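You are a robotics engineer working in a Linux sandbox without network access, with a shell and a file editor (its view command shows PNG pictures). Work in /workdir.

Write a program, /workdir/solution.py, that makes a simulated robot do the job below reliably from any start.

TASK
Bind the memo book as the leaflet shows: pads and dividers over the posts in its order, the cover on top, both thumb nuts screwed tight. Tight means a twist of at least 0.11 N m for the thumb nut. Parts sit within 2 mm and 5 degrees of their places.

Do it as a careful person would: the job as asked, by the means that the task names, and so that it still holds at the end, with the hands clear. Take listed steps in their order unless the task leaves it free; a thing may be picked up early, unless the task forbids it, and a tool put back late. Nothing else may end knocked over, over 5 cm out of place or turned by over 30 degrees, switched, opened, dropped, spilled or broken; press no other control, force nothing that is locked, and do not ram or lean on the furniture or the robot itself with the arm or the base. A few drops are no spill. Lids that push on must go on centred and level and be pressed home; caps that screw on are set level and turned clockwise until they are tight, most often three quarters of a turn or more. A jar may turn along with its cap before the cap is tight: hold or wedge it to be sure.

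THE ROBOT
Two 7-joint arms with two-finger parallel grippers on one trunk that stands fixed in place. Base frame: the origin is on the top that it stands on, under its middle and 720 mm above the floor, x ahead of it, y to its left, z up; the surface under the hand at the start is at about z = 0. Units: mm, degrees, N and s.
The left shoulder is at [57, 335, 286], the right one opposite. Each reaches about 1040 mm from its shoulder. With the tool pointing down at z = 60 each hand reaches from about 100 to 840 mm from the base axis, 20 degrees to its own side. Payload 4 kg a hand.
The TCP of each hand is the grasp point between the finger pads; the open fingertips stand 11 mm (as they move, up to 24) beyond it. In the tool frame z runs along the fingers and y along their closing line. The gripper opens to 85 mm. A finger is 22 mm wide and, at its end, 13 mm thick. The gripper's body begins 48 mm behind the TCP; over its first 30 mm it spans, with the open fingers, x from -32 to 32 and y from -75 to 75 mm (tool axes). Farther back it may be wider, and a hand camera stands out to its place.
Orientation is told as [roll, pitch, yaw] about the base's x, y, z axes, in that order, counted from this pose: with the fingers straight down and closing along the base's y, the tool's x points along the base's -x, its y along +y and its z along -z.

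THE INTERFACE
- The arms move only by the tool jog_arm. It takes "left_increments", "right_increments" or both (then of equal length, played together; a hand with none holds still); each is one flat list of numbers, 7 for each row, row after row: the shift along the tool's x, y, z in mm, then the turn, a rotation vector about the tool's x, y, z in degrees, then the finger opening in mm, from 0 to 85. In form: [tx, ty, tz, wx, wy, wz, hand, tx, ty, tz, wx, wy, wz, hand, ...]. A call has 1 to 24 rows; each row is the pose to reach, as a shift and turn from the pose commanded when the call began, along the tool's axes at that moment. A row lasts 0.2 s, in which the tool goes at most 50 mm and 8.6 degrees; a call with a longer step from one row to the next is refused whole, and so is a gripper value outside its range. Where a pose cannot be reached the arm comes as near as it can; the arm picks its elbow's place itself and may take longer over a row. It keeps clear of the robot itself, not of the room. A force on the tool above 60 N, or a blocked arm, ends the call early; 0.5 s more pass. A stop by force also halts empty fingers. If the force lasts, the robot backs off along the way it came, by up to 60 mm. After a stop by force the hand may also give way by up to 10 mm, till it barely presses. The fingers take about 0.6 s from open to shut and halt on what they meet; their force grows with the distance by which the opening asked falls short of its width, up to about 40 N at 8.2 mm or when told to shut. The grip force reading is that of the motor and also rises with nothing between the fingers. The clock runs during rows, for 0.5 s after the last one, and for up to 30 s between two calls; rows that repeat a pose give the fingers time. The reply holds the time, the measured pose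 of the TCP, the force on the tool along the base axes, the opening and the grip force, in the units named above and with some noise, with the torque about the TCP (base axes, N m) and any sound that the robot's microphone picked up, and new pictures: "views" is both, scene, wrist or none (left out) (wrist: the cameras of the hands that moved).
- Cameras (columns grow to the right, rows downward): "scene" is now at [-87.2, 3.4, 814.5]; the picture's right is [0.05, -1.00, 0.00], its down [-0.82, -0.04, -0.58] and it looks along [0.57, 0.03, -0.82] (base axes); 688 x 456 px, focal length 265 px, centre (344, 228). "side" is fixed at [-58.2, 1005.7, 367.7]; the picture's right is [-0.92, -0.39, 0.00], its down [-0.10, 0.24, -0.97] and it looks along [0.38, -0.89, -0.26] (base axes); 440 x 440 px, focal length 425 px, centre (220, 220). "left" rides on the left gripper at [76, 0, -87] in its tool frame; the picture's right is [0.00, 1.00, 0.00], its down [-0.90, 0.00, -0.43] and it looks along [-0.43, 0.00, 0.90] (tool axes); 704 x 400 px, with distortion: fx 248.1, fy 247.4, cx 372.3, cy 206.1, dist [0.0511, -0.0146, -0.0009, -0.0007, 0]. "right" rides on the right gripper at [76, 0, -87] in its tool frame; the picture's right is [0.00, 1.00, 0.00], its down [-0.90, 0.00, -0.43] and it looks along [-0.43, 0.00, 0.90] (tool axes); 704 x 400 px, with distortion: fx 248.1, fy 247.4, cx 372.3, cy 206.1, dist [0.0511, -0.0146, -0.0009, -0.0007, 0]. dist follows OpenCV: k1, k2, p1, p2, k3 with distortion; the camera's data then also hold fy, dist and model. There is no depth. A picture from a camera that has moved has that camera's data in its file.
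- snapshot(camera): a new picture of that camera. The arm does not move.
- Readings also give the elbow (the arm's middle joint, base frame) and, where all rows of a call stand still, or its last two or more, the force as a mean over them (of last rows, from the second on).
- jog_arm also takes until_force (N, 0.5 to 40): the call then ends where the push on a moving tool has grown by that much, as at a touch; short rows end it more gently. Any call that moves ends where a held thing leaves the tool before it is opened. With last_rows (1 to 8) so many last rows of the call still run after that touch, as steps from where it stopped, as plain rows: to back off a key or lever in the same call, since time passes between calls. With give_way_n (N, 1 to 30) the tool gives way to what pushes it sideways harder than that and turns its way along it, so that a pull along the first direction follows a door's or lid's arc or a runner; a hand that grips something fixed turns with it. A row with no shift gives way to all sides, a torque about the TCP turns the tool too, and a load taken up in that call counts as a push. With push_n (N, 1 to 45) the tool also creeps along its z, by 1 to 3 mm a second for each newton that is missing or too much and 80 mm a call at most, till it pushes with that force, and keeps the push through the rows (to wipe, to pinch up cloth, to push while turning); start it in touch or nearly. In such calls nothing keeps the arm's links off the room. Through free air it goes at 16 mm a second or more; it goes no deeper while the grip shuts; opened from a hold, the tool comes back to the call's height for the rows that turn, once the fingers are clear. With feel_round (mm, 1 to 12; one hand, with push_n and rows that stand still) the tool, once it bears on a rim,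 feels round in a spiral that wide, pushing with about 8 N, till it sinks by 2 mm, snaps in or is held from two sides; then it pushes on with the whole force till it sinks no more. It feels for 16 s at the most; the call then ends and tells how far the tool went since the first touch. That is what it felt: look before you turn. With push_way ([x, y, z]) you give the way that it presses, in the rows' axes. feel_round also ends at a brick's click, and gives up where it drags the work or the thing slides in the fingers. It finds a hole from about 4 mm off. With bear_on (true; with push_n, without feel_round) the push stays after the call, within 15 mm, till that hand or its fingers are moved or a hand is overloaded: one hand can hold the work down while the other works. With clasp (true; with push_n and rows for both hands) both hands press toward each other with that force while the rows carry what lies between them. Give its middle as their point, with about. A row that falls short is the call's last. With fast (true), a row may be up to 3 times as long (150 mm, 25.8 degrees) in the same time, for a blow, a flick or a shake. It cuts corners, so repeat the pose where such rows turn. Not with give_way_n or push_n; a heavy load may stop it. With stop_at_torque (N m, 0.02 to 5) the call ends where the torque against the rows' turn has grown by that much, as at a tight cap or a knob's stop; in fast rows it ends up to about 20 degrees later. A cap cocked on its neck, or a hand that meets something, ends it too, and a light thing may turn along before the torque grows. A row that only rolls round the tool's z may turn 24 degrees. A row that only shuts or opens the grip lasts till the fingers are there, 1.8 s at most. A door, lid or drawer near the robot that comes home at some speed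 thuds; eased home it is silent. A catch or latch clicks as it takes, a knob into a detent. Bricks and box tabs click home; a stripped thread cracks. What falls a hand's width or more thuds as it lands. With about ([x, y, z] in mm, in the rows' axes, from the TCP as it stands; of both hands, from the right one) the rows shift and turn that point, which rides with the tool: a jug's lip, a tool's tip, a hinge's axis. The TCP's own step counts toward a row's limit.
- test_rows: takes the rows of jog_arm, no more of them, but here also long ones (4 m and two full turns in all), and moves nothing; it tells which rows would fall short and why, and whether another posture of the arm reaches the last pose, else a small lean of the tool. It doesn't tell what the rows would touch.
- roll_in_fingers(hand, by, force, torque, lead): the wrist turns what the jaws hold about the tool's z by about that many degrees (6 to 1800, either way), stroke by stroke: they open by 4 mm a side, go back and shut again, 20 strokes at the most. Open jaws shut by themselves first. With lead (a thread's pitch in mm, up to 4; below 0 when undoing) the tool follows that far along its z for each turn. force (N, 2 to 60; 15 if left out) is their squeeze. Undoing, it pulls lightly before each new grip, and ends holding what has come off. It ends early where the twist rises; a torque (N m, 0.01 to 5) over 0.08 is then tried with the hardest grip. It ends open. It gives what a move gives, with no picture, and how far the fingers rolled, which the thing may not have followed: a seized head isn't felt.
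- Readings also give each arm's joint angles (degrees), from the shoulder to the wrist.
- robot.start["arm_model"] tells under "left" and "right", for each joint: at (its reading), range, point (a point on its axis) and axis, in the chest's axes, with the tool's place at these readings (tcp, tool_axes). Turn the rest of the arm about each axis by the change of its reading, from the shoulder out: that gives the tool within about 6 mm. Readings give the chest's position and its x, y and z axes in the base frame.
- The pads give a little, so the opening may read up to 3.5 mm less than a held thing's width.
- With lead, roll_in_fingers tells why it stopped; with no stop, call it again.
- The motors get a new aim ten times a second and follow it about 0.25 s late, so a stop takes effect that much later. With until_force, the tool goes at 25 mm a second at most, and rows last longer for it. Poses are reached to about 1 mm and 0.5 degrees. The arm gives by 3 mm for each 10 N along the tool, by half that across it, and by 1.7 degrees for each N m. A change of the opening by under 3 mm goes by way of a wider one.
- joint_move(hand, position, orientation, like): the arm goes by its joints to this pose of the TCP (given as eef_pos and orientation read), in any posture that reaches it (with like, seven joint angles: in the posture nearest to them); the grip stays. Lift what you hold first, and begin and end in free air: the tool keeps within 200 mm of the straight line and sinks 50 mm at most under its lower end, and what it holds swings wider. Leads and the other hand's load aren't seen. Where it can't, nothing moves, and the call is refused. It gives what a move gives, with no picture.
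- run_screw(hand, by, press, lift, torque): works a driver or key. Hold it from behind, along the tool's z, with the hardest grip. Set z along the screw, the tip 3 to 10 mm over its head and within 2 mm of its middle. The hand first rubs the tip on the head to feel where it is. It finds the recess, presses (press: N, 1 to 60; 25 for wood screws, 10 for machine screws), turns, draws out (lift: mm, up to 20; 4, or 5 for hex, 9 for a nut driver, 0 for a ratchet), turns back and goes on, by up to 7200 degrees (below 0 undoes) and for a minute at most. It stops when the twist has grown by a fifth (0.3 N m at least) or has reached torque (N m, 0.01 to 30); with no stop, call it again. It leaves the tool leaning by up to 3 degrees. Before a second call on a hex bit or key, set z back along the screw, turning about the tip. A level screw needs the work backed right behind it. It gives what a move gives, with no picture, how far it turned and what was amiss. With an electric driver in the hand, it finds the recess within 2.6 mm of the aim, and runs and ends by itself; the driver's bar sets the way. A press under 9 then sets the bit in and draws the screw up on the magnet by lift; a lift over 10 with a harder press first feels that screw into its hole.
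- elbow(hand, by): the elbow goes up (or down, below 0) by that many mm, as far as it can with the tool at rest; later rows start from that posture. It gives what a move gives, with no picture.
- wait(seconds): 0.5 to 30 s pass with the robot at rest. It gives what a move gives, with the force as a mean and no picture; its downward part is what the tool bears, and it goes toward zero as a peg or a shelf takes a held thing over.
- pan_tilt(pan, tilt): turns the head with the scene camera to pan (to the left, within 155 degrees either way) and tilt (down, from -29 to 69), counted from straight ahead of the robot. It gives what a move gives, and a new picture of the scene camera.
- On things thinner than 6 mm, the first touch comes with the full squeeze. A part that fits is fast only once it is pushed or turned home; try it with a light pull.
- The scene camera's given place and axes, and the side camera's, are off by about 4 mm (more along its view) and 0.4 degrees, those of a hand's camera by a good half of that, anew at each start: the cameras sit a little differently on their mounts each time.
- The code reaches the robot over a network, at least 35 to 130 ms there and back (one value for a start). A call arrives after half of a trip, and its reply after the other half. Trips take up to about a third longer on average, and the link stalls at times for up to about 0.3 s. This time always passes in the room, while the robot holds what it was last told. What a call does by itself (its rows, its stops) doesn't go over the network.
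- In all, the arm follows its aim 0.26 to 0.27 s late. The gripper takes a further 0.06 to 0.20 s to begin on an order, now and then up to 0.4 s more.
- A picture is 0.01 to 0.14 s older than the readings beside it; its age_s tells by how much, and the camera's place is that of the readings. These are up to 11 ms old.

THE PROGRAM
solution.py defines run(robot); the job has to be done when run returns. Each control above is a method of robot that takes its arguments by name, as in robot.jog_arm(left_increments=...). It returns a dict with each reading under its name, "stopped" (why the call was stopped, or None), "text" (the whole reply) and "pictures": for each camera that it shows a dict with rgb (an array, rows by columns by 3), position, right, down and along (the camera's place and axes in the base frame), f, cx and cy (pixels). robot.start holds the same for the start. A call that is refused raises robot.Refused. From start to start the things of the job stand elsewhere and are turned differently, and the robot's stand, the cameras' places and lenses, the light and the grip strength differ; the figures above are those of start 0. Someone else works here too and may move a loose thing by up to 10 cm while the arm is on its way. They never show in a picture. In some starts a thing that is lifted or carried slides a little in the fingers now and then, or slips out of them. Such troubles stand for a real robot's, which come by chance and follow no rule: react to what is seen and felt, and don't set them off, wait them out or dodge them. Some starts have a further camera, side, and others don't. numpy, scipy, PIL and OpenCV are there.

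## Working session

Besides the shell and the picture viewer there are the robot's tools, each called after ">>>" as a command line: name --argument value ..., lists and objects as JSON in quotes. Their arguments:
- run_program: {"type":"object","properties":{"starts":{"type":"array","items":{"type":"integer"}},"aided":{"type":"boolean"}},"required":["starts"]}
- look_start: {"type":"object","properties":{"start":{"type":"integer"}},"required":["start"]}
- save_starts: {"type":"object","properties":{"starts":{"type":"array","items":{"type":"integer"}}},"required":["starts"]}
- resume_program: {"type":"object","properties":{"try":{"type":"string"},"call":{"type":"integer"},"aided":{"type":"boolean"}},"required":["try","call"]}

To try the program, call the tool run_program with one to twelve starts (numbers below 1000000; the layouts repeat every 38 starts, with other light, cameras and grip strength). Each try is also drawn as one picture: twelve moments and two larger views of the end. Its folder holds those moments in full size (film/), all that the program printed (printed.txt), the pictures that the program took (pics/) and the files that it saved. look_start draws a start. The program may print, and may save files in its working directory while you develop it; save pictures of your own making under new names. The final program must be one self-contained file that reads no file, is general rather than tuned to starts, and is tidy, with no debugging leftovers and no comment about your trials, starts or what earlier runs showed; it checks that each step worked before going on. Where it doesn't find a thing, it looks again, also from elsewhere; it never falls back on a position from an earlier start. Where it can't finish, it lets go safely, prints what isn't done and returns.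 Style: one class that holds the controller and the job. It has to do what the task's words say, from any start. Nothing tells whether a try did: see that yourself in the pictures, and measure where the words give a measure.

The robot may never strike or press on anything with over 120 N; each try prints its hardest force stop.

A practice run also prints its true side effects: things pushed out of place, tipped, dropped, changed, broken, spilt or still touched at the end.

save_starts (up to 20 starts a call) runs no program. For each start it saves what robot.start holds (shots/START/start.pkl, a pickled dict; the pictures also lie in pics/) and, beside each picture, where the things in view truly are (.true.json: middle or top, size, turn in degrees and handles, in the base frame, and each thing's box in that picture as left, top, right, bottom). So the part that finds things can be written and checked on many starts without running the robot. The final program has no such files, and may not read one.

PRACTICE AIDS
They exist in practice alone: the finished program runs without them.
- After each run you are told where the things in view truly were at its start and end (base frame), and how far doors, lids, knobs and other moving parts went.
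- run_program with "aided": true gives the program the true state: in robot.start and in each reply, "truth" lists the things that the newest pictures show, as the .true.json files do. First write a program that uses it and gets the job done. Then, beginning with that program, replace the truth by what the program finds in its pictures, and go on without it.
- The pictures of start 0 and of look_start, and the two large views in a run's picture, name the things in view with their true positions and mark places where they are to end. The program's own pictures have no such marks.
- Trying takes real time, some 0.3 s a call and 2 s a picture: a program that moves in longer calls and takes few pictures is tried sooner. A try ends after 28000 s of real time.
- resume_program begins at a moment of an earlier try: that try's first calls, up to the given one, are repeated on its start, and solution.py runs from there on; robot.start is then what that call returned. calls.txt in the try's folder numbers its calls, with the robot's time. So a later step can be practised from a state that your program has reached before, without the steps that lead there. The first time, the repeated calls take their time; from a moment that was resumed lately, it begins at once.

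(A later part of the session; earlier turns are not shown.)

```bash
cd /workdir; cat dev/parts/g_grasp.py
```

```text
# ------------------------------------------------------------------------------------------------- planning grasps

HOVER = frame((0, 0, -75))
HAND_BODY = hand_spheres(0)[6:]
TABLE = box(frame((0, 0, -50)), (4000, 4000, 100))


def title(name):
    return {"cover": "front cover", "nut": "thumb nut"}.get(name) or f"{name} {'pad' if name in PADS else 'divider'}"


def width_of(name):
    return 2 * NUT_RADIUS if name == "nut" else SHEET_SIZE[name][1]


def boxes_of(thing):
    """Boxes that fill a sheet, a nut or a wooden board."""
    pose = thing.pose
    if thing.name == "nut":
        return [box(pose, (2 * NUT_RADIUS, 2 * NUT_RADIUS, NUT_HEIGHT))]
    if thing.name == "rest":
        return [box(pose, REST_SIZE), *(box(pose @ frame((0, y, 9)), (REST_SIZE[0], 8, 12)) for y in (-50, 50))]
    if thing.name == "nut board":
        return [box(pose, NUT_BOARD_SIZE), *(box(pose @ frame((x, 0, 8)), (24, 8, 8)) for x in (-28, 28))]
    tabs = [box(pose @ frame((65.5, TAB_PLACE[thing.name], 0)), (13, 18, 2))] if thing.name in DIVIDERS else []
    return [sheet_box(thing), *tabs]


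def corners_of(thing):
    return np.vstack([apply(pose, grid(*[(-1, 1)] * 3) * half) for pose, half in boxes_of(thing)])


def gap_between(first, second):
    return min(box_distance(corners_of(one), solid).min() for one, other in ((first, second), (second, first)) for solid in boxes_of(other))


def height_map(solids, centre, radius=120, cell=1.0):
    """The height of the table or of the highest box on it, over a square round a place."""
    steps = np.arange(-radius, radius + cell, cell)
    feet = np.dstack([*np.meshgrid(centre[0] + steps, centre[1] + steps), np.zeros((len(steps),) * 2)])
    heights = np.zeros(feet.shape[:2], np.float32)
    for pose, half in solids:
        if box_distance(centre, (pose, half)) < radius * 1.5:
            foot, reach = apply(inverse(pose), feet), 1 / np.where(np.abs(pose[2, :3]) < 1e-6, 1e-6, pose[2, :3])
            first, second = (-half - foot) * reach, (half - foot) * reach
            enter, leave = np.minimum(first, second).max(-1), np.maximum(first, second).min(-1)
            heights = np.maximum(heights, np.where(enter < leave, leave, 0).astype(np.float32))
    return SimpleNamespace(corner=centre[:2] - radius, cell=cell, heights={0: heights})


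def height_at(ground, points, margin=0):
    """The ground's height under points, with everything on it widened by a margin."""
    if margin not in ground.heights:
        size = 2 * round(margin / ground.cell) + 1
        ground.heights[margin] = cv2.dilate(ground.heights[0], cv2.getStructuringElement(cv2.MORPH_ELLIPSE, (size, size)))
    heights = ground.heights[margin]
    cells = np.clip(np.round((points[..., :2] - ground.corner) / ground.cell).astype(int), 0, len(heights) - 1)
    return heights[cells[..., 1], cells[..., 0]]


def lies_on(upper, lower):
    """Whether a thing lies on a sheet, wholly or with an edge."""
    if upper.name == "nut":
        points = upper.pose[None, :3, 3]
    else:
        length, width, height = SHEET_SIZE[upper.name]
        points = apply(upper.pose, grid(np.linspace(-1, 1, 40) * (length / 2 - 2), np.linspace(-1, 1, 20) * (width / 2 - 2), [height / 2]))
    under = height_at(height_map(boxes_of(lower), lower.pose[:3, 3], 80), points)
    bias = 3 * ((lower.name in DIVIDERS) - (upper.name in DIVIDERS))
    return bool(under.any() and (points[:, 2] - under)[under > 0].mean() + bias > 1)


def grounded(sheet, ground):
    """A sheet's pose, moved up or down a little till it rests on the ground."""
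    underside = apply(sheet.pose, face_points(sheet.name, 1.5) * [1, 1, -1])
    gap = (underside[:, 2] - height_at(ground, underside)).min()
    return shifted(sheet.pose, -UP * gap) if -3 < gap < 4 else sheet.pose


def finger_points(opening):
    """Points on both fingertips and on the fingers' outer sides, in the tool frame."""
    half, tip = opening / 2, fingertip(opening)
    finger = np.vstack([grid(np.linspace(-11, 11, 6), half + np.array([0.5, 3.5, 6.5, 9.5]), [tip]),
                        *(grid((-x, 0, x), [half + y], [tip - z]) for x, y, z in ((11, 13, 7), (13, 18, 28), (20, 26, 40)))])
    return np.vstack([finger, finger * [1, -1, 1]])


def finger_room(ground, tools, opening, margin):
    """How much farther each tool could go along its z before its fingers meet the ground."""
    points = np.einsum("nij,kj->nki", tools[:, :3, :3], finger_points(opening)) + tools[:, None, :3, 3]
    return (points[..., 2] - height_at(ground, points, margin)).min(1) / -tools[:, 2, 2]


def weigh_grasps(ground, tools, costs, width, opening, wanted, enough):
    """Grasps at tool poses that reach down a thing's sides as far as wanted, or as far as the ground lets them."""
    shut, spread, shut_wide, spread_wide = (finger_room(ground, tools, gap, margin) for margin in (1, 3) for gap in (width, opening))
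    bite, sure_bite = (wanted + np.minimum(0, np.minimum(*rooms)) for rooms in ((shut, spread), (shut_wide, spread_wide)))
    costs = costs + 6 * ramp(bite, enough, 0) + 2.5 * ramp(sure_bite, bite, bite - enough) + 0.5 * ramp(bite, wanted, 0)
    return [SimpleNamespace(tool=tools[i] @ frame((0, 0, bite[i] - wanted)), cost=costs[i], width=width, opening=opening, bite=bite[i],
                            room_shut=shut[i] + wanted - bite[i], room_open=spread[i] + wanted - bite[i])
            for i in np.flatnonzero(bite > 0.5 * enough)]


def sheet_grasps(sheet, ground):
    """Ways to take a sheet across its width: along it, rolled about its length and pitched about the closing line."""
    _, width, height = SHEET_SIZE[sheet.name]
    pose, offsets, grasps = grounded(sheet, ground), np.arange(-44, 45, 4.0), []
    upright_roll = np.degrees(np.arctan2(-pose[2, 1], pose[2, 2]))
    wanted = min(height + 2.5, 6.5)
    for roll, pitch in itertools.product(sorted({0, -5, 5, *np.round(upright_roll * np.array([0.25, 0.5, 0.75, 1]))}), range(-30, 31, 10)):
        rotation = turn([roll, 0, 0]) @ turn([0, pitch, 0]) @ TOOL_DOWN
        rims = np.array([[0, -width, height], [0, width, height]]) / 2 @ rotation
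        span = np.abs(rotation[:, 1]) @ [0, width, height]
        depth = (rims[:, 2] - rims[:, 0] * rotation[0, 2] / rotation[0, 0]).max() + wanted - fingertip(span)
        tools = np.array([pose @ frame((x, 0, 0), rotation) @ frame((0, 0, depth)) for x in offsets])
        costs = (offsets / 28) ** 2 + abs(roll) / 9 + abs(pitch) / 14 + tilt_of(tools[0, :3, 2]) / 60
        for play, extra in ((13, 0), (7, 0.9)) if tilt_of(tools[0, :3, 2]) < 42 else ():
            grasps += weigh_grasps(ground, tools, costs + extra, span, span + play, wanted, min(height, 5))
    for grasp in grasps:
        grasp.grip = inverse(grasp.tool) @ pose
    return grasps


def nut_grasps(nut, ground):
    """Ways to take a nut by its round side; a lying one is taken at a slant, so that the wrist can turn it upright."""
    middle, width = nut.pose[:3, 3], 2 * NUT_RADIUS
    if nut.upright:
        turns, beyond = grid(np.arange(0, 180, 15), (0, -15, 15, -28, 28)), 3.5
    else:
        turns, beyond = grid([heading(nut.pose[:3, 2])], (20, 30, 40, 50)), 3.0
    tools = np.array([tool_pose(middle, yaw, pitch) @ frame((0, 0, beyond - fingertip(width))) for yaw, pitch in turns])
    grasps = [grasp for play, extra in ((20, 0), (9, 1)) for grasp in weigh_grasps(
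        ground, tools, np.abs(turns[:, 1]) / 14 + extra, width, width + play, 11.0, 11.0)]
    for grasp in grasps:
        grasp.grip = inverse(grasp.tool) @ nut.pose
    return grasps


def overhang(name, grip, width):
    """How far the fingertips stand out under a sheet that they hold."""
    tips = apply(inverse(grip), grid((-11, 11), (-width / 2, width / 2), [fingertip(width)]))
    return -tips[:, 2].min() - SHEET_SIZE[name][2] / 2


def level_pitch(grip):
    """The tool's pitch at which a held sheet's length is level, or a held nut upright."""
    return np.degrees(np.arctan2(grip[0, 2], -grip[2, 2]))


def setting_pitch(grip):
    """As near to that as the table lets the hand and its camera come."""
    return float(np.clip(level_pitch(grip), -35, 55))


def hanging_depth(held, tool):
    """How far the fingertips or the held thing reach below the TCP."""
    corners = corners_of(SimpleNamespace(name=held.name, pose=tool @ held.grip))
    return tool[2, 3] - np.vstack([corners, apply(tool, finger_points(held.width))])[:, 2].min()


def same_grasp(first, second):
    return np.linalg.norm((first - second)[:3, 3]) < 11 and abs(first[:3, 1] @ second[:3, 1]) > 0.97


def fit_held(view, name, guess):
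    """A thing between the fingers, which may have slid or swung since it was last seen there."""
    if name == "nut":
        leeway, slips = (4, 4, 0.8, 1, 1, 0), [frame((x, 0, 0)) for x in (0, -6, 6)]
        poses = [fit_outline([view], NUT_OUTLINE, view.tool @ slip @ inverse(view.tool) @ guess, leeway, (8, 4, 2.5), "brass") for slip in slips]
        return max((SimpleNamespace(pose=pose, score=support([view], NUT_OUTLINE, pose, "brass").rim) for pose in poses), key=lambda fit: fit.score)
    near = fit_sheet([view], name, [guess], leeway=(4, 1, 3, 4, 4, 1), reaches=(6, 4, 2.5, 2.5))
    if near.score > 0.8:
        return near
    slips = [guess @ frame((x, 0, 0), turn([0, pitch, 0])) for x, pitch in itertools.product((0, -9, 9, -18, 18), (0, -10, 10))]
    return max((near, fit_sheet([view], name, slips, leeway=(10, 1, 5, 8, 10, 1), reaches=(16, 8, 4, 2.5))), key=lambda fit: fit.score)
```

```bash
cd /workdir; cat dev/parts/m_motion.py
```

```text
class MemoBinder:
    """Holds the controller, what is known of the bench, and the job."""

    def __init__(self, robot):
        self.robot = robot
        self.state = robot.start
        self.arms = {hand: self.read_arm_model(hand) for hand in HANDS}
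        self.mounts = {hand: inverse(self.pose(hand)) @ self.stated_camera(self.state["pictures"][hand]) for hand in HANDS}
        self.opening = dict.fromkeys(HANDS, 85.0)
        self.active = None
        self.book = self.bench = self.leaflet = None
        self.sheets, self.nuts, self.boards, self.close_views = {}, [], [], []
        self.held, self.last_places, self.misses = None, {}, []
        self.bound, self.started, self.tight = [], [], []

    # ---------------------------------------------------------------------------------------------------- readings

    def pose(self, hand):
        rotation = Rotation.from_euler("xyz", self.state[f"{hand}_orientation"], degrees=True).as_matrix()
        return frame(self.state[f"{hand}_eef_pos"], rotation @ TOOL_DOWN)

    def joints(self, hand):
        return np.array(self.state[f"{hand}_joint angles"], float)

    def width(self, hand):
        return self.state[f"{hand}_gripper_width"]

    def force(self, hand):
        return np.array(self.state[f"{hand}_ft_force"], float)

    def read_arm_model(self, hand):
        told = self.state["arm_model"][hand]
        points = np.array(told["point"], float)
        chest = frame(self.state["chest position"], np.array(self.state["chest axes"], float).T)
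        tool = frame(told["tcp"], Rotation.from_matrix(np.array(told["tool_axes"], float).T).as_matrix())
        return SimpleNamespace(points=points, axes=unit(np.array(told["axis"], float)), at=np.array(told["at"], float),
                               limits=np.array(told["range"], float), chest=chest, tool=tool,
                               shoulder=apply(chest, [*points[0, :2], points[1, 2]]),
                               upper_arm=np.linalg.norm(points[3] - points[1]),
                               forearm=np.linalg.norm(points[5] - points[3]),
                               hand_length=np.linalg.norm(tool[:3, 3] - points[5]))

    @staticmethod
    def stated_camera(picture):
        axes = np.array([picture["right"], picture["down"], picture["along"]], float).T
        return frame(picture["position"], Rotation.from_matrix(axes).as_matrix())

    def view(self, camera):
        """The newest picture of a camera, with its place and lens."""
        if camera not in self.state["pictures"]:
            self.call("snapshot", camera=camera)
        picture = self.state["pictures"][camera]
        lens = np.array([[picture["f"], 0, picture["cx"]], [0, picture.get("fy", picture["f"]), picture["cy"]], [0, 0, 1]])
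        view = SimpleNamespace(rgb=np.ascontiguousarray(picture["rgb"], np.uint8), lens=lens, camera=camera,
                               dist=np.array(picture.get("dist", np.zeros(5)), float),
                               tool=self.stated_camera(picture), mount=np.eye(4), opening=None)
        if camera in HANDS:
            view.tool, view.mount, view.opening = self.pose(camera), self.mounts[camera], self.width(camera)
        return prepare(view)

    # ------------------------------------------------------------------------------------------------------ moving

    def call(self, control, **arguments):
        """Uses a control and keeps its readings; a refusal counts as a stop."""
        try:
            reply = getattr(self.robot, control)(**arguments)
        except self.robot.Refused as refusal:
            return {"stopped": "refused", "text": str(refusal)}
        self.state = reply if "left_eef_pos" in reply else {**self.state, "pictures": reply["pictures"]}
        return reply

    def rows(self, hand, poses):
        """Rows for a hand's poses; their rotation vectors run on past half a turn."""
        back, rows, last = inverse(self.pose(hand)), [], np.zeros(3)
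        for step in (back @ pose for pose in poses):
            vector = turn_vector(step[:3, :3])
            last = min((vector, vector - 360 * unit(vector)), key=lambda option: np.linalg.norm(option - last))
            rows += [*step[:3, 3], *last, self.opening[hand]]
        return {f"{hand}_increments": [float(value) for value in rows]}

    def jog(self, hand, poses, opening=None, hold=0, look=False, **options):
        """Moves a hand through poses and tells whether it got to the last one."""
        if opening is not None:
            self.opening[hand] = float(np.clip(opening, 0, 85))
        poses = list(poses) + [poses[-1]] * hold
        for first in range(0, len(poses), 20):
            part = line(self.pose(hand), poses[first], 49, 8.5) + poses[first + 1:first + 20]
            pictures = {"views": "wrist"} if look and first + 20 >= len(poses) else {}
            reply = self.call("jog_arm", **self.rows(hand, part), **pictures, **options)
            distance, angle = pose_gap(self.pose(hand), part[-1])
            if reply["stopped"] or distance > 8 or angle > 4:
                return False
        return True

    def move(self, hand, target, step=45.0, **options):
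        return self.jog(hand, line(self.pose(hand), target, step), **options)

    def align(self, hand, target, **options):
        """Goes to a pose nearby and trims away what the arm falls short by."""
        for _ in range(3):
            if not self.move(hand, target, 20, hold=1, **options):
                return False
            distance, angle = pose_gap(self.pose(hand), target)
            if distance < 0.35 and angle < 0.25:
                break
        return True

    def creep(self, hand, target, force, slow=8.0):
        """Goes to a pose, slowly over the last part, and tells whether it got there without a touch."""
        start = self.pose(hand)
        way = target[:3, 3] - start[:3, 3]
        near = shifted(target, -unit(way) * slow)
        poses = line(start, near, 4.5) + line(near, target, 1.3) if np.linalg.norm(way) > slow + 2 else line(start, target, 1.3)
        return self.jog(hand, poses, until_force=force)

    def set_opening(self, hand, opening):
        return self.jog(hand, [self.pose(hand)], opening=opening, hold=1)

    def raise_elbow(self, hand):
        """Brings an elbow that has swung aside back up."""
        upright = upright_posture(self.arms[hand], self.pose(hand))
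        if upright is None or joint_room(self.arms[hand], upright) < 3:
            return
        elbows = [arm_state(self.arms[hand], joints)[1][3] for joints in (self.joints(hand), upright)]
        if np.linalg.norm(elbows[1] - elbows[0]) > 70 and abs(upright[6] - self.joints(hand)[6]) < 150:
            self.call("elbow", hand=hand, by=float(max(elbows[1][2] - elbows[0][2], 5) + 5))

    # ------------------------------------------------------------------------------------------- planning the ways

    def cards(self):
        """Boxes for the leaflet and the card beside it, with the room behind them."""
        leaflet, span = (self.bench @ frame((150, 0, 0)), 510) if self.leaflet is None else (self.leaflet, 424)
        return [box(leaflet @ CARD_LEAN @ frame((100, 0, 148)), (204, span, 302)),
                box(self.bench @ frame((198, 610, 0)) @ CARD_LEAN @ frame((100, 0, 160)), (204, 226, 324))]

    def tall_things(self):
        """Boxes for what even the arm's links can meet: the camera's mast, the walls and the cards."""
        mast = box(frame((-45, 0, 450), turn([0, -8, 0])), (44, 44, 720))
        if self.bench is None:
            return [mast]
        return [mast, box(self.bench @ frame((540, 0, 400)), (200, 3000, 1600)),
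                box(self.bench @ frame((0, -720, 400)), (3000, 200, 1600)), *self.cards()]

    def room(self):
        """Boxes for all that a hand keeps clear of on its ways."""
        beads = [] if self.bench is None else [box(self.bench @ frame((10, 570, 15)), (154, 104, 30))]
        return [*self.tall_things(), *beads, box(frame((0, 0, 25)), (86, 86, 50)), box(frame((0, 0, 85)), (144, 60, 60)),
                *[box(frame((*arm.shoulder[:2], 160)), (90, 90, 320)) for arm in self.arms.values()]]

    def rehearse(self, hand, poses, body):
        """Whether a way keeps the joints off their limits, and the hand and the links off the room."""
        arm, joints, room = self.arms[hand], self.joints(hand), self.room()
        if clearance(poses, body, room) < min(4.0, clearance(poses[:1], body, room) - 1):
            return False
        least, links = min(2.5, joint_room(arm, joints) - 0.3), []
        for pose in poses:
            joints = follow(arm, joints, pose)
            if joint_room(arm, joints) < least or joints[3] < 14:
                return False
            links.append(link_spheres(arm, joints))
        return clearance([np.eye(4)], np.vstack(links), self.tall_things()) > min(
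            5.0, clearance([np.eye(4)], links[0], self.tall_things()) - 1)

    def crossing(self, hand, start, goal, spin, via):
        """A way between two poses that turns the tool by spin and bends round the arm's own shoulder."""
        arm = self.arms[hand]
        (yaw, lean), goal_lean = yaw_and_lean(start), yaw_and_lean(goal)[1]
        corners = np.array([start[:3, 3], *via, goal[:3, 3]])
        along = np.r_[0, np.cumsum(np.linalg.norm(np.diff(corners, axis=0), axis=1) + 1e-6)]
        count = int(np.ceil(max(along[-1] / 44, np.hypot(spin, np.linalg.norm(goal_lean - lean)) / 7.8, 1)))
        nearest = min(230, *[np.linalg.norm((corner - arm.shoulder)[:2]) - 1 for corner in corners[[0, -1]]])
        poses = [start]
        for u in np.arange(1, count) / count:
            place = [np.interp(u * along[-1], along, corners[:, axis]) for axis in range(3)]
            pose = frame(place, turn(lean + (goal_lean - lean) * u) @ turn(UP * (yaw + spin * u)) @ TOOL_DOWN)
            outward = unit((pose[:3, 3] - arm.shoulder) * [1, 1, 0] + [1e-3, 0, 0])
            while wrist_reach(arm, pose) < 262 or np.linalg.norm((pose[:3, 3] - arm.shoulder)[:2]) < nearest:
                pose = shifted(pose, outward * 4)
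            poses += line(poses[-1], pose, 48, 8.4)
        return poses[1:] + line(poses[-1], goal, 48, 8.4)

    def ways(self, hand, goal, height, body):
        """Yields rehearsed ways that rise to a height, cross and come down."""
        arm, start = self.arms[hand], self.pose(hand)
        short = wrap(yaw_and_lean(goal)[0] - yaw_and_lean(start)[0])
        sweep = heading(goal[:3, 3] - arm.shoulder) - heading(start[:3, 3] - arm.shoulder)
        spins = [spin for spin in (short, short - 360 * np.sign(short))
                 if abs(self.joints(hand)[6] + arm.axes[6, 2] * (spin - sweep) * 0.75) < 185]
        for rise, detour in itertools.product((0, 70, 160), (False, True)):
            first, last = (shifted(pose, UP * max(0, height + rise - pose[2, 3])) for pose in (start, goal))
            via = [(270, *pose[1:3, 3]) for pose in (first, last)] if detour else []
            for spin in spins:
                poses = (line(start, first) if first[2, 3] > start[2, 3] else []) \
                    + self.crossing(hand, first, last, spin, via) + (line(last, goal) if last[2, 3] > goal[2, 3] else [])
                if self.rehearse(hand, [start] + poses, body):
                    yield poses

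    def robot_agrees(self, hand, poses):
        """Asks the robot whether it can follow a way; it knows its own body best."""
        picked = [poses[i] for i in np.unique(np.linspace(0, len(poses) - 1, 24).round().astype(int))]
        try:
            return "would fall short" not in self.robot.test_rows(**self.rows(hand, picked))["text"]
        except self.robot.Refused:
            return False

    def travel(self, hand, goal, height=105.0, load=np.zeros((0, 4)), opening=None, look=False):
        """Goes to a pose through free air."""
        body = np.vstack([hand_spheres(max(self.width(hand), opening or 0)), load])
        for poses in itertools.islice(self.ways(hand, goal, height, body), 5):
            if self.robot_agrees(hand, poses):
                return self.jog(hand, poses, opening=opening, hold=int(look), look=look)
        return False

    def reachable(self, hand, pose, opening=85.0):
        """Whether a hand can take a pose with its elbow up, clear of its limits and of the room."""
        arm = self.arms[hand]
        if not within_reach(arm, pose) or clearance([pose], hand_spheres(opening), self.room()) < 6:
            return False
        joints = upright_posture(arm, pose)
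        return joints is not None and joint_room(arm, joints) > 3 and abs(joints[6]) < 167 and joints[3] > 16 \
            and clearance([np.eye(4)], link_spheres(arm, joints), self.tall_things()) > 6

    def park(self, hand):
        """Takes a hand out of the other one's way, to its own side."""
        shoulder = self.arms[hand].shoulder
        y = SIDE[hand] * (300.0 if self.bench is None else max(300.0, SIDE[hand] * self.bench[1, 3] + 380))
        x = shoulder[0] + max(130.0, np.sqrt(max(0.0, 320 ** 2 - (y - shoulder[1]) ** 2)))
        if np.linalg.norm(self.pose(hand)[:3, 3] - [x, y, 260]) < 30:
            return
        self.raise_elbow(hand)
        outward = heading([x - shoulder[0], y - shoulder[1]])
        swing = wrap(yaw_and_lean(self.pose(hand))[0] - heading(self.pose(hand)[:3, 3] - shoulder) - 180)
        any(self.travel(hand, tool_pose((x, y, 260), outward + 180 + option), height=130) for option in (np.clip(swing, -120, 120), 0))

    def take_turn(self, hand):
        self.park("left" if hand == "right" else "right")
        self.raise_elbow(hand)
        self.active = hand

    def hands_by_reach(self, place):
        """Both hands, first the one that works more easily at a place."""
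        def effort(hand):
            return abs(np.linalg.norm((place - self.arms[hand].shoulder)[:2]) - 400) - 80 * (hand == self.active)
        return sorted(HANDS, key=effort)

    def viewpoints(self, hand, target, distance, shifts, yaw):
        """Yields sets of tool poses from which the hand's camera sees a point, those nearest to a yaw first."""
        ranked = sorted((abs(wrap(turned)) / 2.5 + extra + more, yaw + turned, pitch, far) for turned in range(0, 360, 30)
                        for pitch, extra in ((0, 0), (15, 20), (-18, 25), (30, 80)) for far, more in ((1, 0), (1.3, 35), (1.7, 110)))
        for _, yaw, pitch, far in ranked:
            aim = self.mounts[hand][:3, 3] + distance * far * (turn([0, -19, 0]) @ UP)
            poses = [tool_pose(target, yaw, pitch) @ frame(-aim + [0, shift * far, 0]) for shift in shifts]
            if all(pose[2, 3] > 85 and self.reachable(hand, pose) for pose in poses):
                yield sorted(poses, key=lambda pose: pose_gap(pose, self.pose(hand))[0])

    def look_at(self, hand, target, distance=200.0, shifts=(55.0, -55.0), yaw=None):
        """Pictures of a point from places side by side; none where the hand cannot get there."""
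        yaw = yaw_and_lean(self.pose(hand))[0] if yaw is None else yaw
        for poses in itertools.islice(self.viewpoints(hand, np.array(target, float), distance, shifts, yaw), 6):
            self.take_turn(hand)
            views = []
            for pose in poses:
                if not self.travel(hand, pose, opening=85, look=True):
                    break
                views.append(self.view(hand))
            if len(views) == len(poses):
                return views
        return []

    def look_with_either(self, target, *details, first=None):
        hands = sorted(self.hands_by_reach(np.array(target, float)), key=lambda hand: hand != first)
        return next(filter(None, (self.look_at(hand, target, *details) for hand in hands)), [])
```

```bash
cd /workdir; cat dev/parts/n_world.py dev/parts/o_pick.py
```

```text
    # ---------------------------------------------------------------------------------------- what is on the bench

    def stack_top(self):
        return BOOK_FACE + sum(SHEET_SIZE[name][2] for name in self.bound)

    def on_post(self, post, bottom):
        """The pose of a nut on a post, with its underside at a height."""
        return self.book @ frame((*HOLES[post], bottom - BOOK_FACE + NUT_HEIGHT / 2))

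    def on_posts(self, name, bottom):
        """The pose of a sheet on the posts, with its underside at a height."""
        return self.book @ frame((0, 0, bottom - BOOK_FACE + SHEET_SIZE[name][2] / 2))

    def book_boxes(self):
        """Boxes for the back cover with what is bound on it, its tabs and its nuts."""
        top = self.stack_top()
        tabs = [box(self.book @ frame((65.5, TAB_PLACE[name], top / 2 - BOOK_FACE)), (13, 18, top)) for name in self.bound if name in DIVIDERS]
        return [box(self.book @ frame((0, 0, top / 2 - BOOK_FACE)), (120, 58, top)), *tabs,
                *(box(self.on_post(post, top), (22, 22, 26)) for post in self.started)]

    def loose_things(self):
        return [*self.sheets.values(), *self.nuts]

    def solids(self, but=(), book=True):
        """Boxes for all that lies on the table."""
        posts = [box(self.book @ frame((*hole, POST_TOP / 2 - BOOK_FACE)), (5, 5, POST_TOP)) for hole in HOLES]
        things = [thing for thing in self.boards + self.loose_things() if not any(thing is other for other in but)]
        return jig_boxes(self.book) + (posts + self.book_boxes() if book else []) + [solid for thing in things for solid in boxes_of(thing)]

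    def off_the_bench(self, points):
        x, y, _ = np.moveaxis(apply(inverse(self.bench), points), -1, 0)
        return (x < -350) | (x > 440) | (y < -620) | (y > 515)

    def over_book(self, points, length=128, width=66):
        return (np.abs(apply(inverse(self.book), points)[..., :2]) < [length / 2, width / 2]).all(-1)

    def take_in(self, views, place, radius):
        """Updates what is known of the loose things and the boards round a place."""
        at_book = radius < 300 and self.over_book(place, 150, 110)
        centre = np.r_[place[:2], max(place[2], self.stack_top() + 4) if at_book else 15.0]
        names, cover = [name for name in SHEET_SIZE if name not in self.bound], self.cards() + self.book_boxes()

        def skip(points):
            return self.off_the_bench(points) | (self.over_book(points) & (not at_book))

        known = list(self.sheets.values())
        sightings = find_sheets(views, names, known, centre, radius, cover, skip)
        self.sheets = name_sheets(merge_sightings(known, sightings, views, centre, radius, cover), names)
        cover += [sheet_box(sheet) for sheet in self.sheets.values()]
        self.track_boards(views, centre, radius, cover)
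        self.track_nuts(views, centre, radius, cover, skip)

    def track_boards(self, views, centre, radius, cover):
        for name, size, yaw, count in (("rest", REST_SIZE, 0, 2), ("nut board", NUT_BOARD_SIZE, 90, 1)):
            known = [board for board in self.boards if board.name == name]
            for board in known:
                if box_distance(centre, box(board.pose, size)) < radius:
                    score, pose = fit_slab(views_of(views, board.pose[:3, 3], 4) or views, size, board.pose, cover)
                    board.pose = pose if score > 0.5 else board.pose
            if len(known) < count and radius > 300:
                around = (centre, radius) if name == "rest" else (apply(self.bench, [110, 0, 0]), 130)
                found = [pose for score, pose in find_slabs(views, size, yaw, *around, count, cover) if score > 0.35]
                self.boards += [SimpleNamespace(name=name, pose=pose) for pose in found
                                if all(pose_gap(pose, board.pose)[0] > 120 for board in known)]

    def track_nuts(self, views, centre, radius, cover, skip):
        def levels(foot):
            return {0.0, float(height_at(height_map(self.solids(but=self.nuts), foot, 2), foot))}

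        found = find_nuts(views, centre, radius, cover, skip, levels)
        for nut in self.nuts:
            place = nut.pose[:3, 3]
            if np.abs(place - centre)[:2].max() < radius - 20 and len(seen_values(views, place[None], lambda view: view.light, cover)):
                nut.score *= 0.6
        kept = [nut for nut in self.nuts if nut.score > 0.35 and all(pose_gap(nut.pose, new.pose)[0] > 18 for new in found)]
        self.nuts = sorted(kept + found, key=lambda nut: -nut.score)[:len(HOLES) - len(self.started)]

    # ---------------------------------------------------------------------------------------------- looking round

    def find_the_book(self):
        for pan in (0, -40, 40, None):
            book = find_book([self.view(camera) for camera in ("scene", *HANDS)])
            if book.score > 0.45:
                self.book, self.bench = book.pose, frame(book.pose[:3, 3] * [1, 1, 0])
                return
            if pan is not None:
                for hand in HANDS:
                    self.park(hand)
                self.call("pan_tilt", pan=pan, tilt=58)
        raise RuntimeError("the back cover with the posts was not found")

    def calibrate(self, hand, leeway):
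        """Measures the book and the camera's place on a hand together; tells whether that worked."""
        now = yaw_and_lean(self.pose(hand))[0]
        for yaws in ((90, -90), (180, 0), (135, -45)):
            views = [view for yaw in sorted(yaws, key=lambda yaw: abs(wrap(yaw - now)))
                     for view in self.look_at(hand, self.book[:3, 3] + UP * 10, 185, (65, -65), yaw)]
            if not views:
                return False
            fit = calibrate_on_book(views, self.book, leeway)
            if fit.score > 0.6:
                self.book, self.mounts[hand] = fit.book, fit.mount
                return True
        return False

    def read_leaflet(self):
        """Finds the leaflet and returns the pages in its order."""
        middle, evidence = apply(self.bench, [275, 0, 115]), 0
        for distance, yaw, aside in ((330, 0, 0), (400, 0, 60), (380, 30, -60), (380, -30, 0)):
            for view in self.look_with_either(middle + [0, aside, 0], distance, (0,), yaw):
                leaflet = find_leaflet(view, self.bench)
                if leaflet.score > 0.45:
                    self.leaflet, evidence = leaflet.pose, evidence + read_steps(view, leaflet.pose)
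                    if order_of(evidence):
                        return order_of(evidence)
        raise RuntimeError("the leaflet could not be read")

    def survey_views(self, hand):
        """Pictures from high up of a hand's half of the bench."""
        side = SIDE[hand]
        spots = (((150, 300), 0), ((-40, 30), 180 - 90 * side), ((-110, 300), 180))
        return [view for (x, y), yaw in spots for view in self.look_at(hand, apply(self.bench, [x, y * side, 0]), 360, (0,), yaw)]

    def all_found(self):
        return len(self.sheets) + len(self.bound) == len(SHEET_SIZE) and len(self.nuts) + len(self.started) == len(HOLES)

    def sweep(self, found):
        """Looks over the bench closely, part by part, till something is found."""
        spots = [(x, y * side) for side in (SIDE[self.active], -SIDE[self.active])
                 for x, y in ((-150, 70), (40, 110), (290, 330), (60, 360), (-170, 340))]
        for spot in spots:
            if found():
                return
            place = apply(self.bench, [*spot, 0])
            views = self.look_with_either(place, 290, (70, -70))
            if views:
                self.take_in(views, place, 220)

    def search(self, name):
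        """Looks for a thing round the place where it last was, then all over the bench."""
        place = self.last_places.get(name)
        for turned in () if place is None else (0, 90):
            views = self.look_with_either(place * [1, 1, 0], 290, (70, -70), yaw_and_lean(self.pose(self.active))[0] + turned)
            for centre in (place * [1, 1, 0], self.book[:3, 3]) if views else ():
                if self.wanted(name) is None and np.linalg.norm((centre - place)[:2]) < 250:
                    self.take_in(views, centre, 220)
            if self.wanted(name) is not None:
                return
        self.sweep(lambda: self.wanted(name) is not None)

    def wanted(self, name):
        if name == "nut":
            return max(self.nuts, key=lambda nut: (nut.upright, nut.views is self.close_views, nut.score), default=None)
        return self.sheets.get(name)

    def inspect(self, thing, grasp, turned):
        """Takes a close look at a thing and at what lies round it, with the hand that is to take it."""
        place = thing.pose[:3, 3]
        yaw = (heading(thing.pose[:3, 0]) if grasp is None else yaw_and_lean(grasp.tool)[0]) + turned
        self.close_views = self.look_with_either(place, 200, (55, -55), yaw, first=grasp and grasp.hand)
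        if self.close_views:
            self.take_in(self.close_views, place, 160)

    def measure_posts(self, view):
        """Follows the back cover, which has a little play in its jig."""
        posts = post_outline(self.stack_top() - BOOK_FACE)
        posts = posts[[not any(np.linalg.norm(point[:2] - HOLES[post]) < 9 for post in self.started) for point in posts]]
        pose = fit_outline([view], posts, self.book, (1, 1, 0, 0, 0, 0.5), (4, 2.5, 2.5))
        if support([view], posts, pose).rim > 0.55 and pose_gap(pose, self.book)[0] < 2.5:
            self.book = self.book @ step_pose(0.7 * step_between(self.book, pose))

    # ------------------------------------------------------------------------------------- choosing the next grasp

    def seat_for(self, name, grip, width, ground):
        """The lowest height to which the fingers can take a sheet on the posts."""
        seat = self.stack_top() + max(0.4, overhang(name, grip, width) + 0.7)
        tool = self.on_posts(name, seat) @ inverse(grip)
        return seat + max(0.0, 0.7 - min(finger_room(ground, tool[None], gap, 1)[0] for gap in (width, width + 10)))

    def screwing_pose(self, hand, post, height):
        """The upright tool over a post, with the wrist in the middle of its range."""
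        place = apply(self.book, [*HOLES[post], height - BOOK_FACE])
        return tool_pose(place, heading(place - self.arms[hand].shoulder) + 180)

    def free_post(self):
        return next(post for post in range(len(HOLES)) if post not in self.started)

    def fits_book(self, hand, name, grip, width, ground, slack=0.0):
        """Whether a hand can bring a thing to its place in the book as it holds it."""
        if name == "nut":
            return tilt_of(grip[:3, 2]) < 3 + 2 * slack and self.reachable(hand, self.screwing_pose(hand, self.free_post(), 75), 40)
        low, high = (self.on_posts(name, bottom) @ inverse(grip) for bottom in (self.stack_top(), POST_TOP + 20))
        return within_reach(self.arms[hand], low) and abs(inverse(grip)[0, 3]) < 40 + 4 * slack and tilt_of(low[:3, 2]) < 24 + 2 * slack \
            and self.seat_for(name, grip, width, ground) < min(POST_TOP - 5.5, self.stack_top() + 9) + slack \
            and self.reachable(hand, low, width + 10) and self.reachable(hand, high, width)

    def ground_at_book(self, but=()):
        return height_map(self.solids(but, book=False), self.book[:3, 3])

    def grasps(self, thing, for_book, without=None, hands=HANDS):
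        """For each hand and each way round, the best grasp that it can reach; the cheapest first."""
        solids, at_book = self.solids((thing, without)), self.ground_at_book((thing, without))
        plans = (nut_grasps if thing.name == "nut" else sheet_grasps)(thing, height_map(solids, thing.pose[:3, 3]))
        for plan in plans:
            plan.cost += 2.5 * sum(same_grasp(plan.tool, miss) for miss in self.misses)
        plans.sort(key=lambda plan: plan.cost)
        options = []
        for hand, flip in itertools.product(hands, (np.eye(4), HALF_TURN)):
            best, yaw = None, yaw_and_lean(self.pose(hand))[0]
            for plan in itertools.islice((plan for plan in plans if within_reach(self.arms[hand], plan.tool)), 400):
                if best and plan.cost >= best.cost:
                    break
                grasp = SimpleNamespace(**{**vars(plan), "hand": hand, "tool": plan.tool @ flip, "grip": flip @ plan.grip})
                grasp.cost += abs(wrap(yaw_and_lean(grasp.tool)[0] - yaw)) / 400 + abs(level_pitch(grasp.grip) - setting_pitch(grasp.grip)) / 5
                if for_book and not self.fits_book(hand, thing.name, grasp.grip, grasp.width, at_book):
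                    grasp.cost += 3.5
                if (not best or grasp.cost < best.cost) and self.reachable(hand, grasp.tool, grasp.opening) \
                        and self.reachable(hand, grasp.tool @ HOVER) and clearance([grasp.tool], HAND_BODY, [TABLE, *solids]) > 5:
                    best = grasp
            if best:
                best.cost += 0.4 * self.hands_by_reach(thing.pose[:3, 3]).index(hand)
                options.append(best)
        return sorted(options, key=lambda grasp: grasp.cost)

    def hinders_binding(self, thing):
        points = apply(thing.pose, face_points(thing.name, 0)) if thing.name != "nut" else corners_of(thing)
        return (self.over_book(points, 146, 62) | self.over_book(points, 50, 90)).any()

    def next_move(self, wanted):
        """What to take next and how: the wanted thing, or what has to be put aside for its sake."""
        thing = next((other for other in self.loose_things() if self.hinders_binding(other)), wanted)
        for _ in range(4):
            above = [other for other in self.loose_things() if other is not thing and thing.name != "nut" and lies_on(other, thing)]
            thing = max(above, key=lambda other: other.pose[2, 3], default=thing)
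        move = SimpleNamespace(thing=thing, for_book=thing is wanted, grasps=self.grasps(thing, thing is wanted))
        cost = move.grasps[0].cost if move.grasps else 30.0
        for other in self.loose_things() if cost > 5.5 else ():
            if other is not thing and gap_between(other, thing) < 24 and (other.name == "nut" or not any(
                    lies_on(upper, other) for upper in self.loose_things() if upper is not other)):
                aside, then = self.grasps(other, False), self.grasps(thing, thing is wanted, without=other)
                if aside and then and max(aside[0].cost, then[0].cost) + 2 < cost:
                    move, cost = SimpleNamespace(thing=other, for_book=False, grasps=aside), max(aside[0].cost, then[0].cost)
        return move

    def prepare_move(self, name):
        """The next move toward binding a thing, once what it takes has been seen from close by."""
        self.close_views, inspected = [], []
        for _ in range(12):
            if self.wanted(name) is None:
                self.search(name)
            if self.wanted(name) is None:
                raise RuntimeError(f"the {title(name)} was not found")
            self.last_places[name] = self.wanted(name).pose[:3, 3]
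            move = self.next_move(self.wanted(name))
            again = inspected.count(move.thing.name)
            if move.thing.views is self.close_views and (move.thing.score > 0.7 and move.grasps or again > 1):
                return move
            self.inspect(move.thing, move.grasps[0] if move.grasps else None, 90 * again)
            inspected.append(move.thing.name)
        raise RuntimeError(f"the {title(name)} could not be seen clearly")

    # ---------------------------------------------------------------------------------- taking up and putting down

    def still_there(self, thing, view):
        """Checks in a last picture that a thing lies where it did, and refines its pose."""
        cover = self.cards() + self.book_boxes()
        if thing.name == "nut":
            fresh = fit_nut([view], thing.pose, cover)
            refined = fit_nut([view, *thing.views], fresh.pose, cover, (2.5,)).pose
        else:
            fresh = fit_sheet([view], thing.name, [thing.pose], cover, (4, 4, 3, 3, 3, 3), (9, 5, 2.5, 2.5))
            refined = fit_outline([view, *thing.views], SHEET_OUTLINES[thing.name], fresh.pose, (3, 3, 4, 4, 4, 3), (4, 2.5),
                                  material_of(thing.name), cover)
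        if fresh.score < 0.6 * thing.score or np.linalg.norm((fresh.pose - thing.pose)[:2, 3]) > 4:
            return False
        thing.pose = refined
        return True

    def reach_down(self, grasp):
        """Lowers the open fingers round a thing, feeling for the ground beside a thin one; tells whether they got there."""
        def deeper(by):
            return grasp.tool @ frame((0, 0, by))

        hand, room = grasp.hand, min(grasp.room_open, grasp.room_shut)
        feel = room < 0.01 and grasp.bite < 4.5 and grasp.room_open < 6
        if not self.align(hand, deeper(-32), opening=grasp.opening):
            return False
        if self.creep(hand, deeper(grasp.room_open + 3 if feel else min(0, room - 1)), 3.5, 10):
            return not feel or self.move(hand, deeper(1.5), hold=1)
        depth = (inverse(grasp.tool) @ self.pose(hand))[2, 3]
        if depth < (grasp.room_open if feel else 1) - 4.5:
            return False
        recoil = grasp.room_open if feel else fingertip(grasp.width) - fingertip(grasp.opening)
        return self.move(hand, deeper(depth - recoil + 1), hold=1)

    def pick(self, move):
        """Takes a thing up and tells whether it is in the hand then."""
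        thing = move.thing
        for grasp in move.grasps:
            self.take_turn(grasp.hand)
            if self.travel(grasp.hand, grasp.tool @ HOVER, opening=85, look=True):
                break
        else:
            self.misses += [grasp.tool for grasp in move.grasps]
            return False
        hand = grasp.hand
        if not self.still_there(thing, self.view(hand)):
            return False
        grasp = next(iter(self.grasps(thing, move.for_book, hands=[hand])), None)
        if grasp is None or not self.travel(hand, grasp.tool @ HOVER, height=0):
            return False
        if self.reach_down(grasp) and self.set_opening(hand, grasp.width - 9) and -4 < self.width(hand) - width_of(thing.name) < 5:
            grip = inverse(self.pose(hand)) @ grasp.tool @ grasp.grip
            self.held = SimpleNamespace(hand=hand, name=thing.name, thing=thing, width=self.width(hand), grip=shifted(grip, [0, -grip[1, 3], 0]))
            self.sheets.pop(thing.name, None)
            self.nuts = [nut for nut in self.nuts if nut is not thing]
            start = self.pose(hand)
            if self.creep(hand, shifted(start, UP * 20), 15, 0):
                self.move(hand, shifted(start, UP * 72), 15, hold=1, look=True)
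            if self.still_held():
                return True
        else:
            self.set_opening(hand, grasp.opening)
            self.move(hand, self.pose(hand) @ HOVER, 15)
        self.misses.append(grasp.tool)
        return False

    def held_pose(self):
        return self.pose(self.held.hand) @ self.held.grip

    def held_bottom(self):
        """The height of the middle of the held thing's underside."""
        return self.held_pose()[2, 3] - (NUT_HEIGHT if self.held.name == "nut" else SHEET_SIZE[self.held.name][2]) / 2

    def still_held(self):
        """Feels whether the thing is still in the fingers, and looks how it sits there now."""
        held, view = self.held, self.view(self.held.hand)
        self.last_places[held.name] = self.held_pose()[:3, 3]
        if self.width(held.hand) < held.width - 4.5:
            self.held = None
            return False
        fit = fit_held(view, held.name, self.held_pose())
        if fit.score > 0.5:
            held.grip = inverse(view.tool) @ fit.pose
        return True

    def carry(self, goal):
        """Takes the held thing to a tool pose, just over the posts' height; tells whether it got there."""
        held = self.held
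        load = np.array([(*apply(held.grip, [x, 0, 0]), 30) for x in ((0,) if held.name == "nut" else (-40, 0, 45))])
        self.raise_elbow(held.hand)
        arrived = self.travel(held.hand, goal, POST_TOP + 8 + hanging_depth(held, self.pose(held.hand)), load, look=True)
        return self.still_held() and arrived

    def let_go(self):
        held, self.held = self.held, None
        self.set_opening(held.hand, held.width + 11)
        self.move(held.hand, self.pose(held.hand) @ frame((0, 0, -25)), 8)

    def free_places(self):
        """Yields tool poses that set the held thing on a bare part of the table from which it can be bound later."""
        held, here = self.held, self.pose(self.held.hand)
        ground = height_map(self.solids() + self.room(), self.bench[:3, 3], 540, 5.0)
        needed = grid(*(np.arange(-half, half + 1, 10) for half in ((40, 40) if held.name == "nut" else (70, 50))), [0])
        shoulders = [self.arms[hand].shoulder for hand in HANDS if self.reachable(hand, self.screwing_pose(hand, 0, 75), 40)]
        spots = apply(self.bench, grid(np.arange(-260, 200, 20), np.arange(-460, 461, 20), [0]))
        spots = spots[[spot[0] > 130 and any(285 < np.linalg.norm((spot - shoulder)[:2]) < 680 for shoulder in shoulders) for spot in spots]]
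        yaw, options = yaw_and_lean(here)[0], []
        for turned in range(-90, 90, 30):
            free = height_at(ground, spots[:, None] + needed @ turn(UP * (yaw + turned)).T, 10).max(1) == 0
            options += [(np.linalg.norm(spot - here[:3, 3]) + 0.5 * np.linalg.norm(spot - self.bench[:3, 3]) + abs(turned), turned, tuple(spot))
                        for spot in spots[free]]
        for _, turned, spot in sorted(options):
            tool = tool_pose((0, 0, 0), yaw + turned, setting_pitch(held.grip))
            tool = shifted(tool, spot - (tool @ held.grip)[:3, 3] * [1, 1, 0] + UP * hanging_depth(held, tool))
            if self.reachable(held.hand, tool, held.width + 11) and self.reachable(held.hand, shifted(tool, UP * 60), held.width):
                yield tool

    def set_down(self):
        """Lays the held thing on the table; where no free place can be reached, on what is under it."""
        held = self.held
        for tool in itertools.islice(self.free_places(), 0, 60, 10):
            if self.carry(shifted(tool, UP * 60)) or self.held is None:
                break
        if self.held is None:
            return
        here = self.pose(held.hand)
        self.creep(held.hand, shifted(here, -UP * (here[2, 3] - hanging_depth(held, here) + 3)), 3, 11)
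        place, along = self.held_pose()[:3, 3] * [1, 1, 0], heading(self.held_pose()[:3, 0])
        self.let_go()
        self.last_places[held.name] = place
        thing = SimpleNamespace(**{**vars(held.thing), "views": None, "upright": True})
        if held.name == "nut":
            thing.pose = frame(place + UP * NUT_HEIGHT / 2)
            self.nuts.append(thing)
        else:
            thing.pose = frame(place + UP * SHEET_SIZE[held.name][2] / 2, turn(UP * along))
            thing.fits = {material_of(held.name): SimpleNamespace(name=held.name, pose=thing.pose, score=thing.score)}
            self.sheets[held.name] = thing
```

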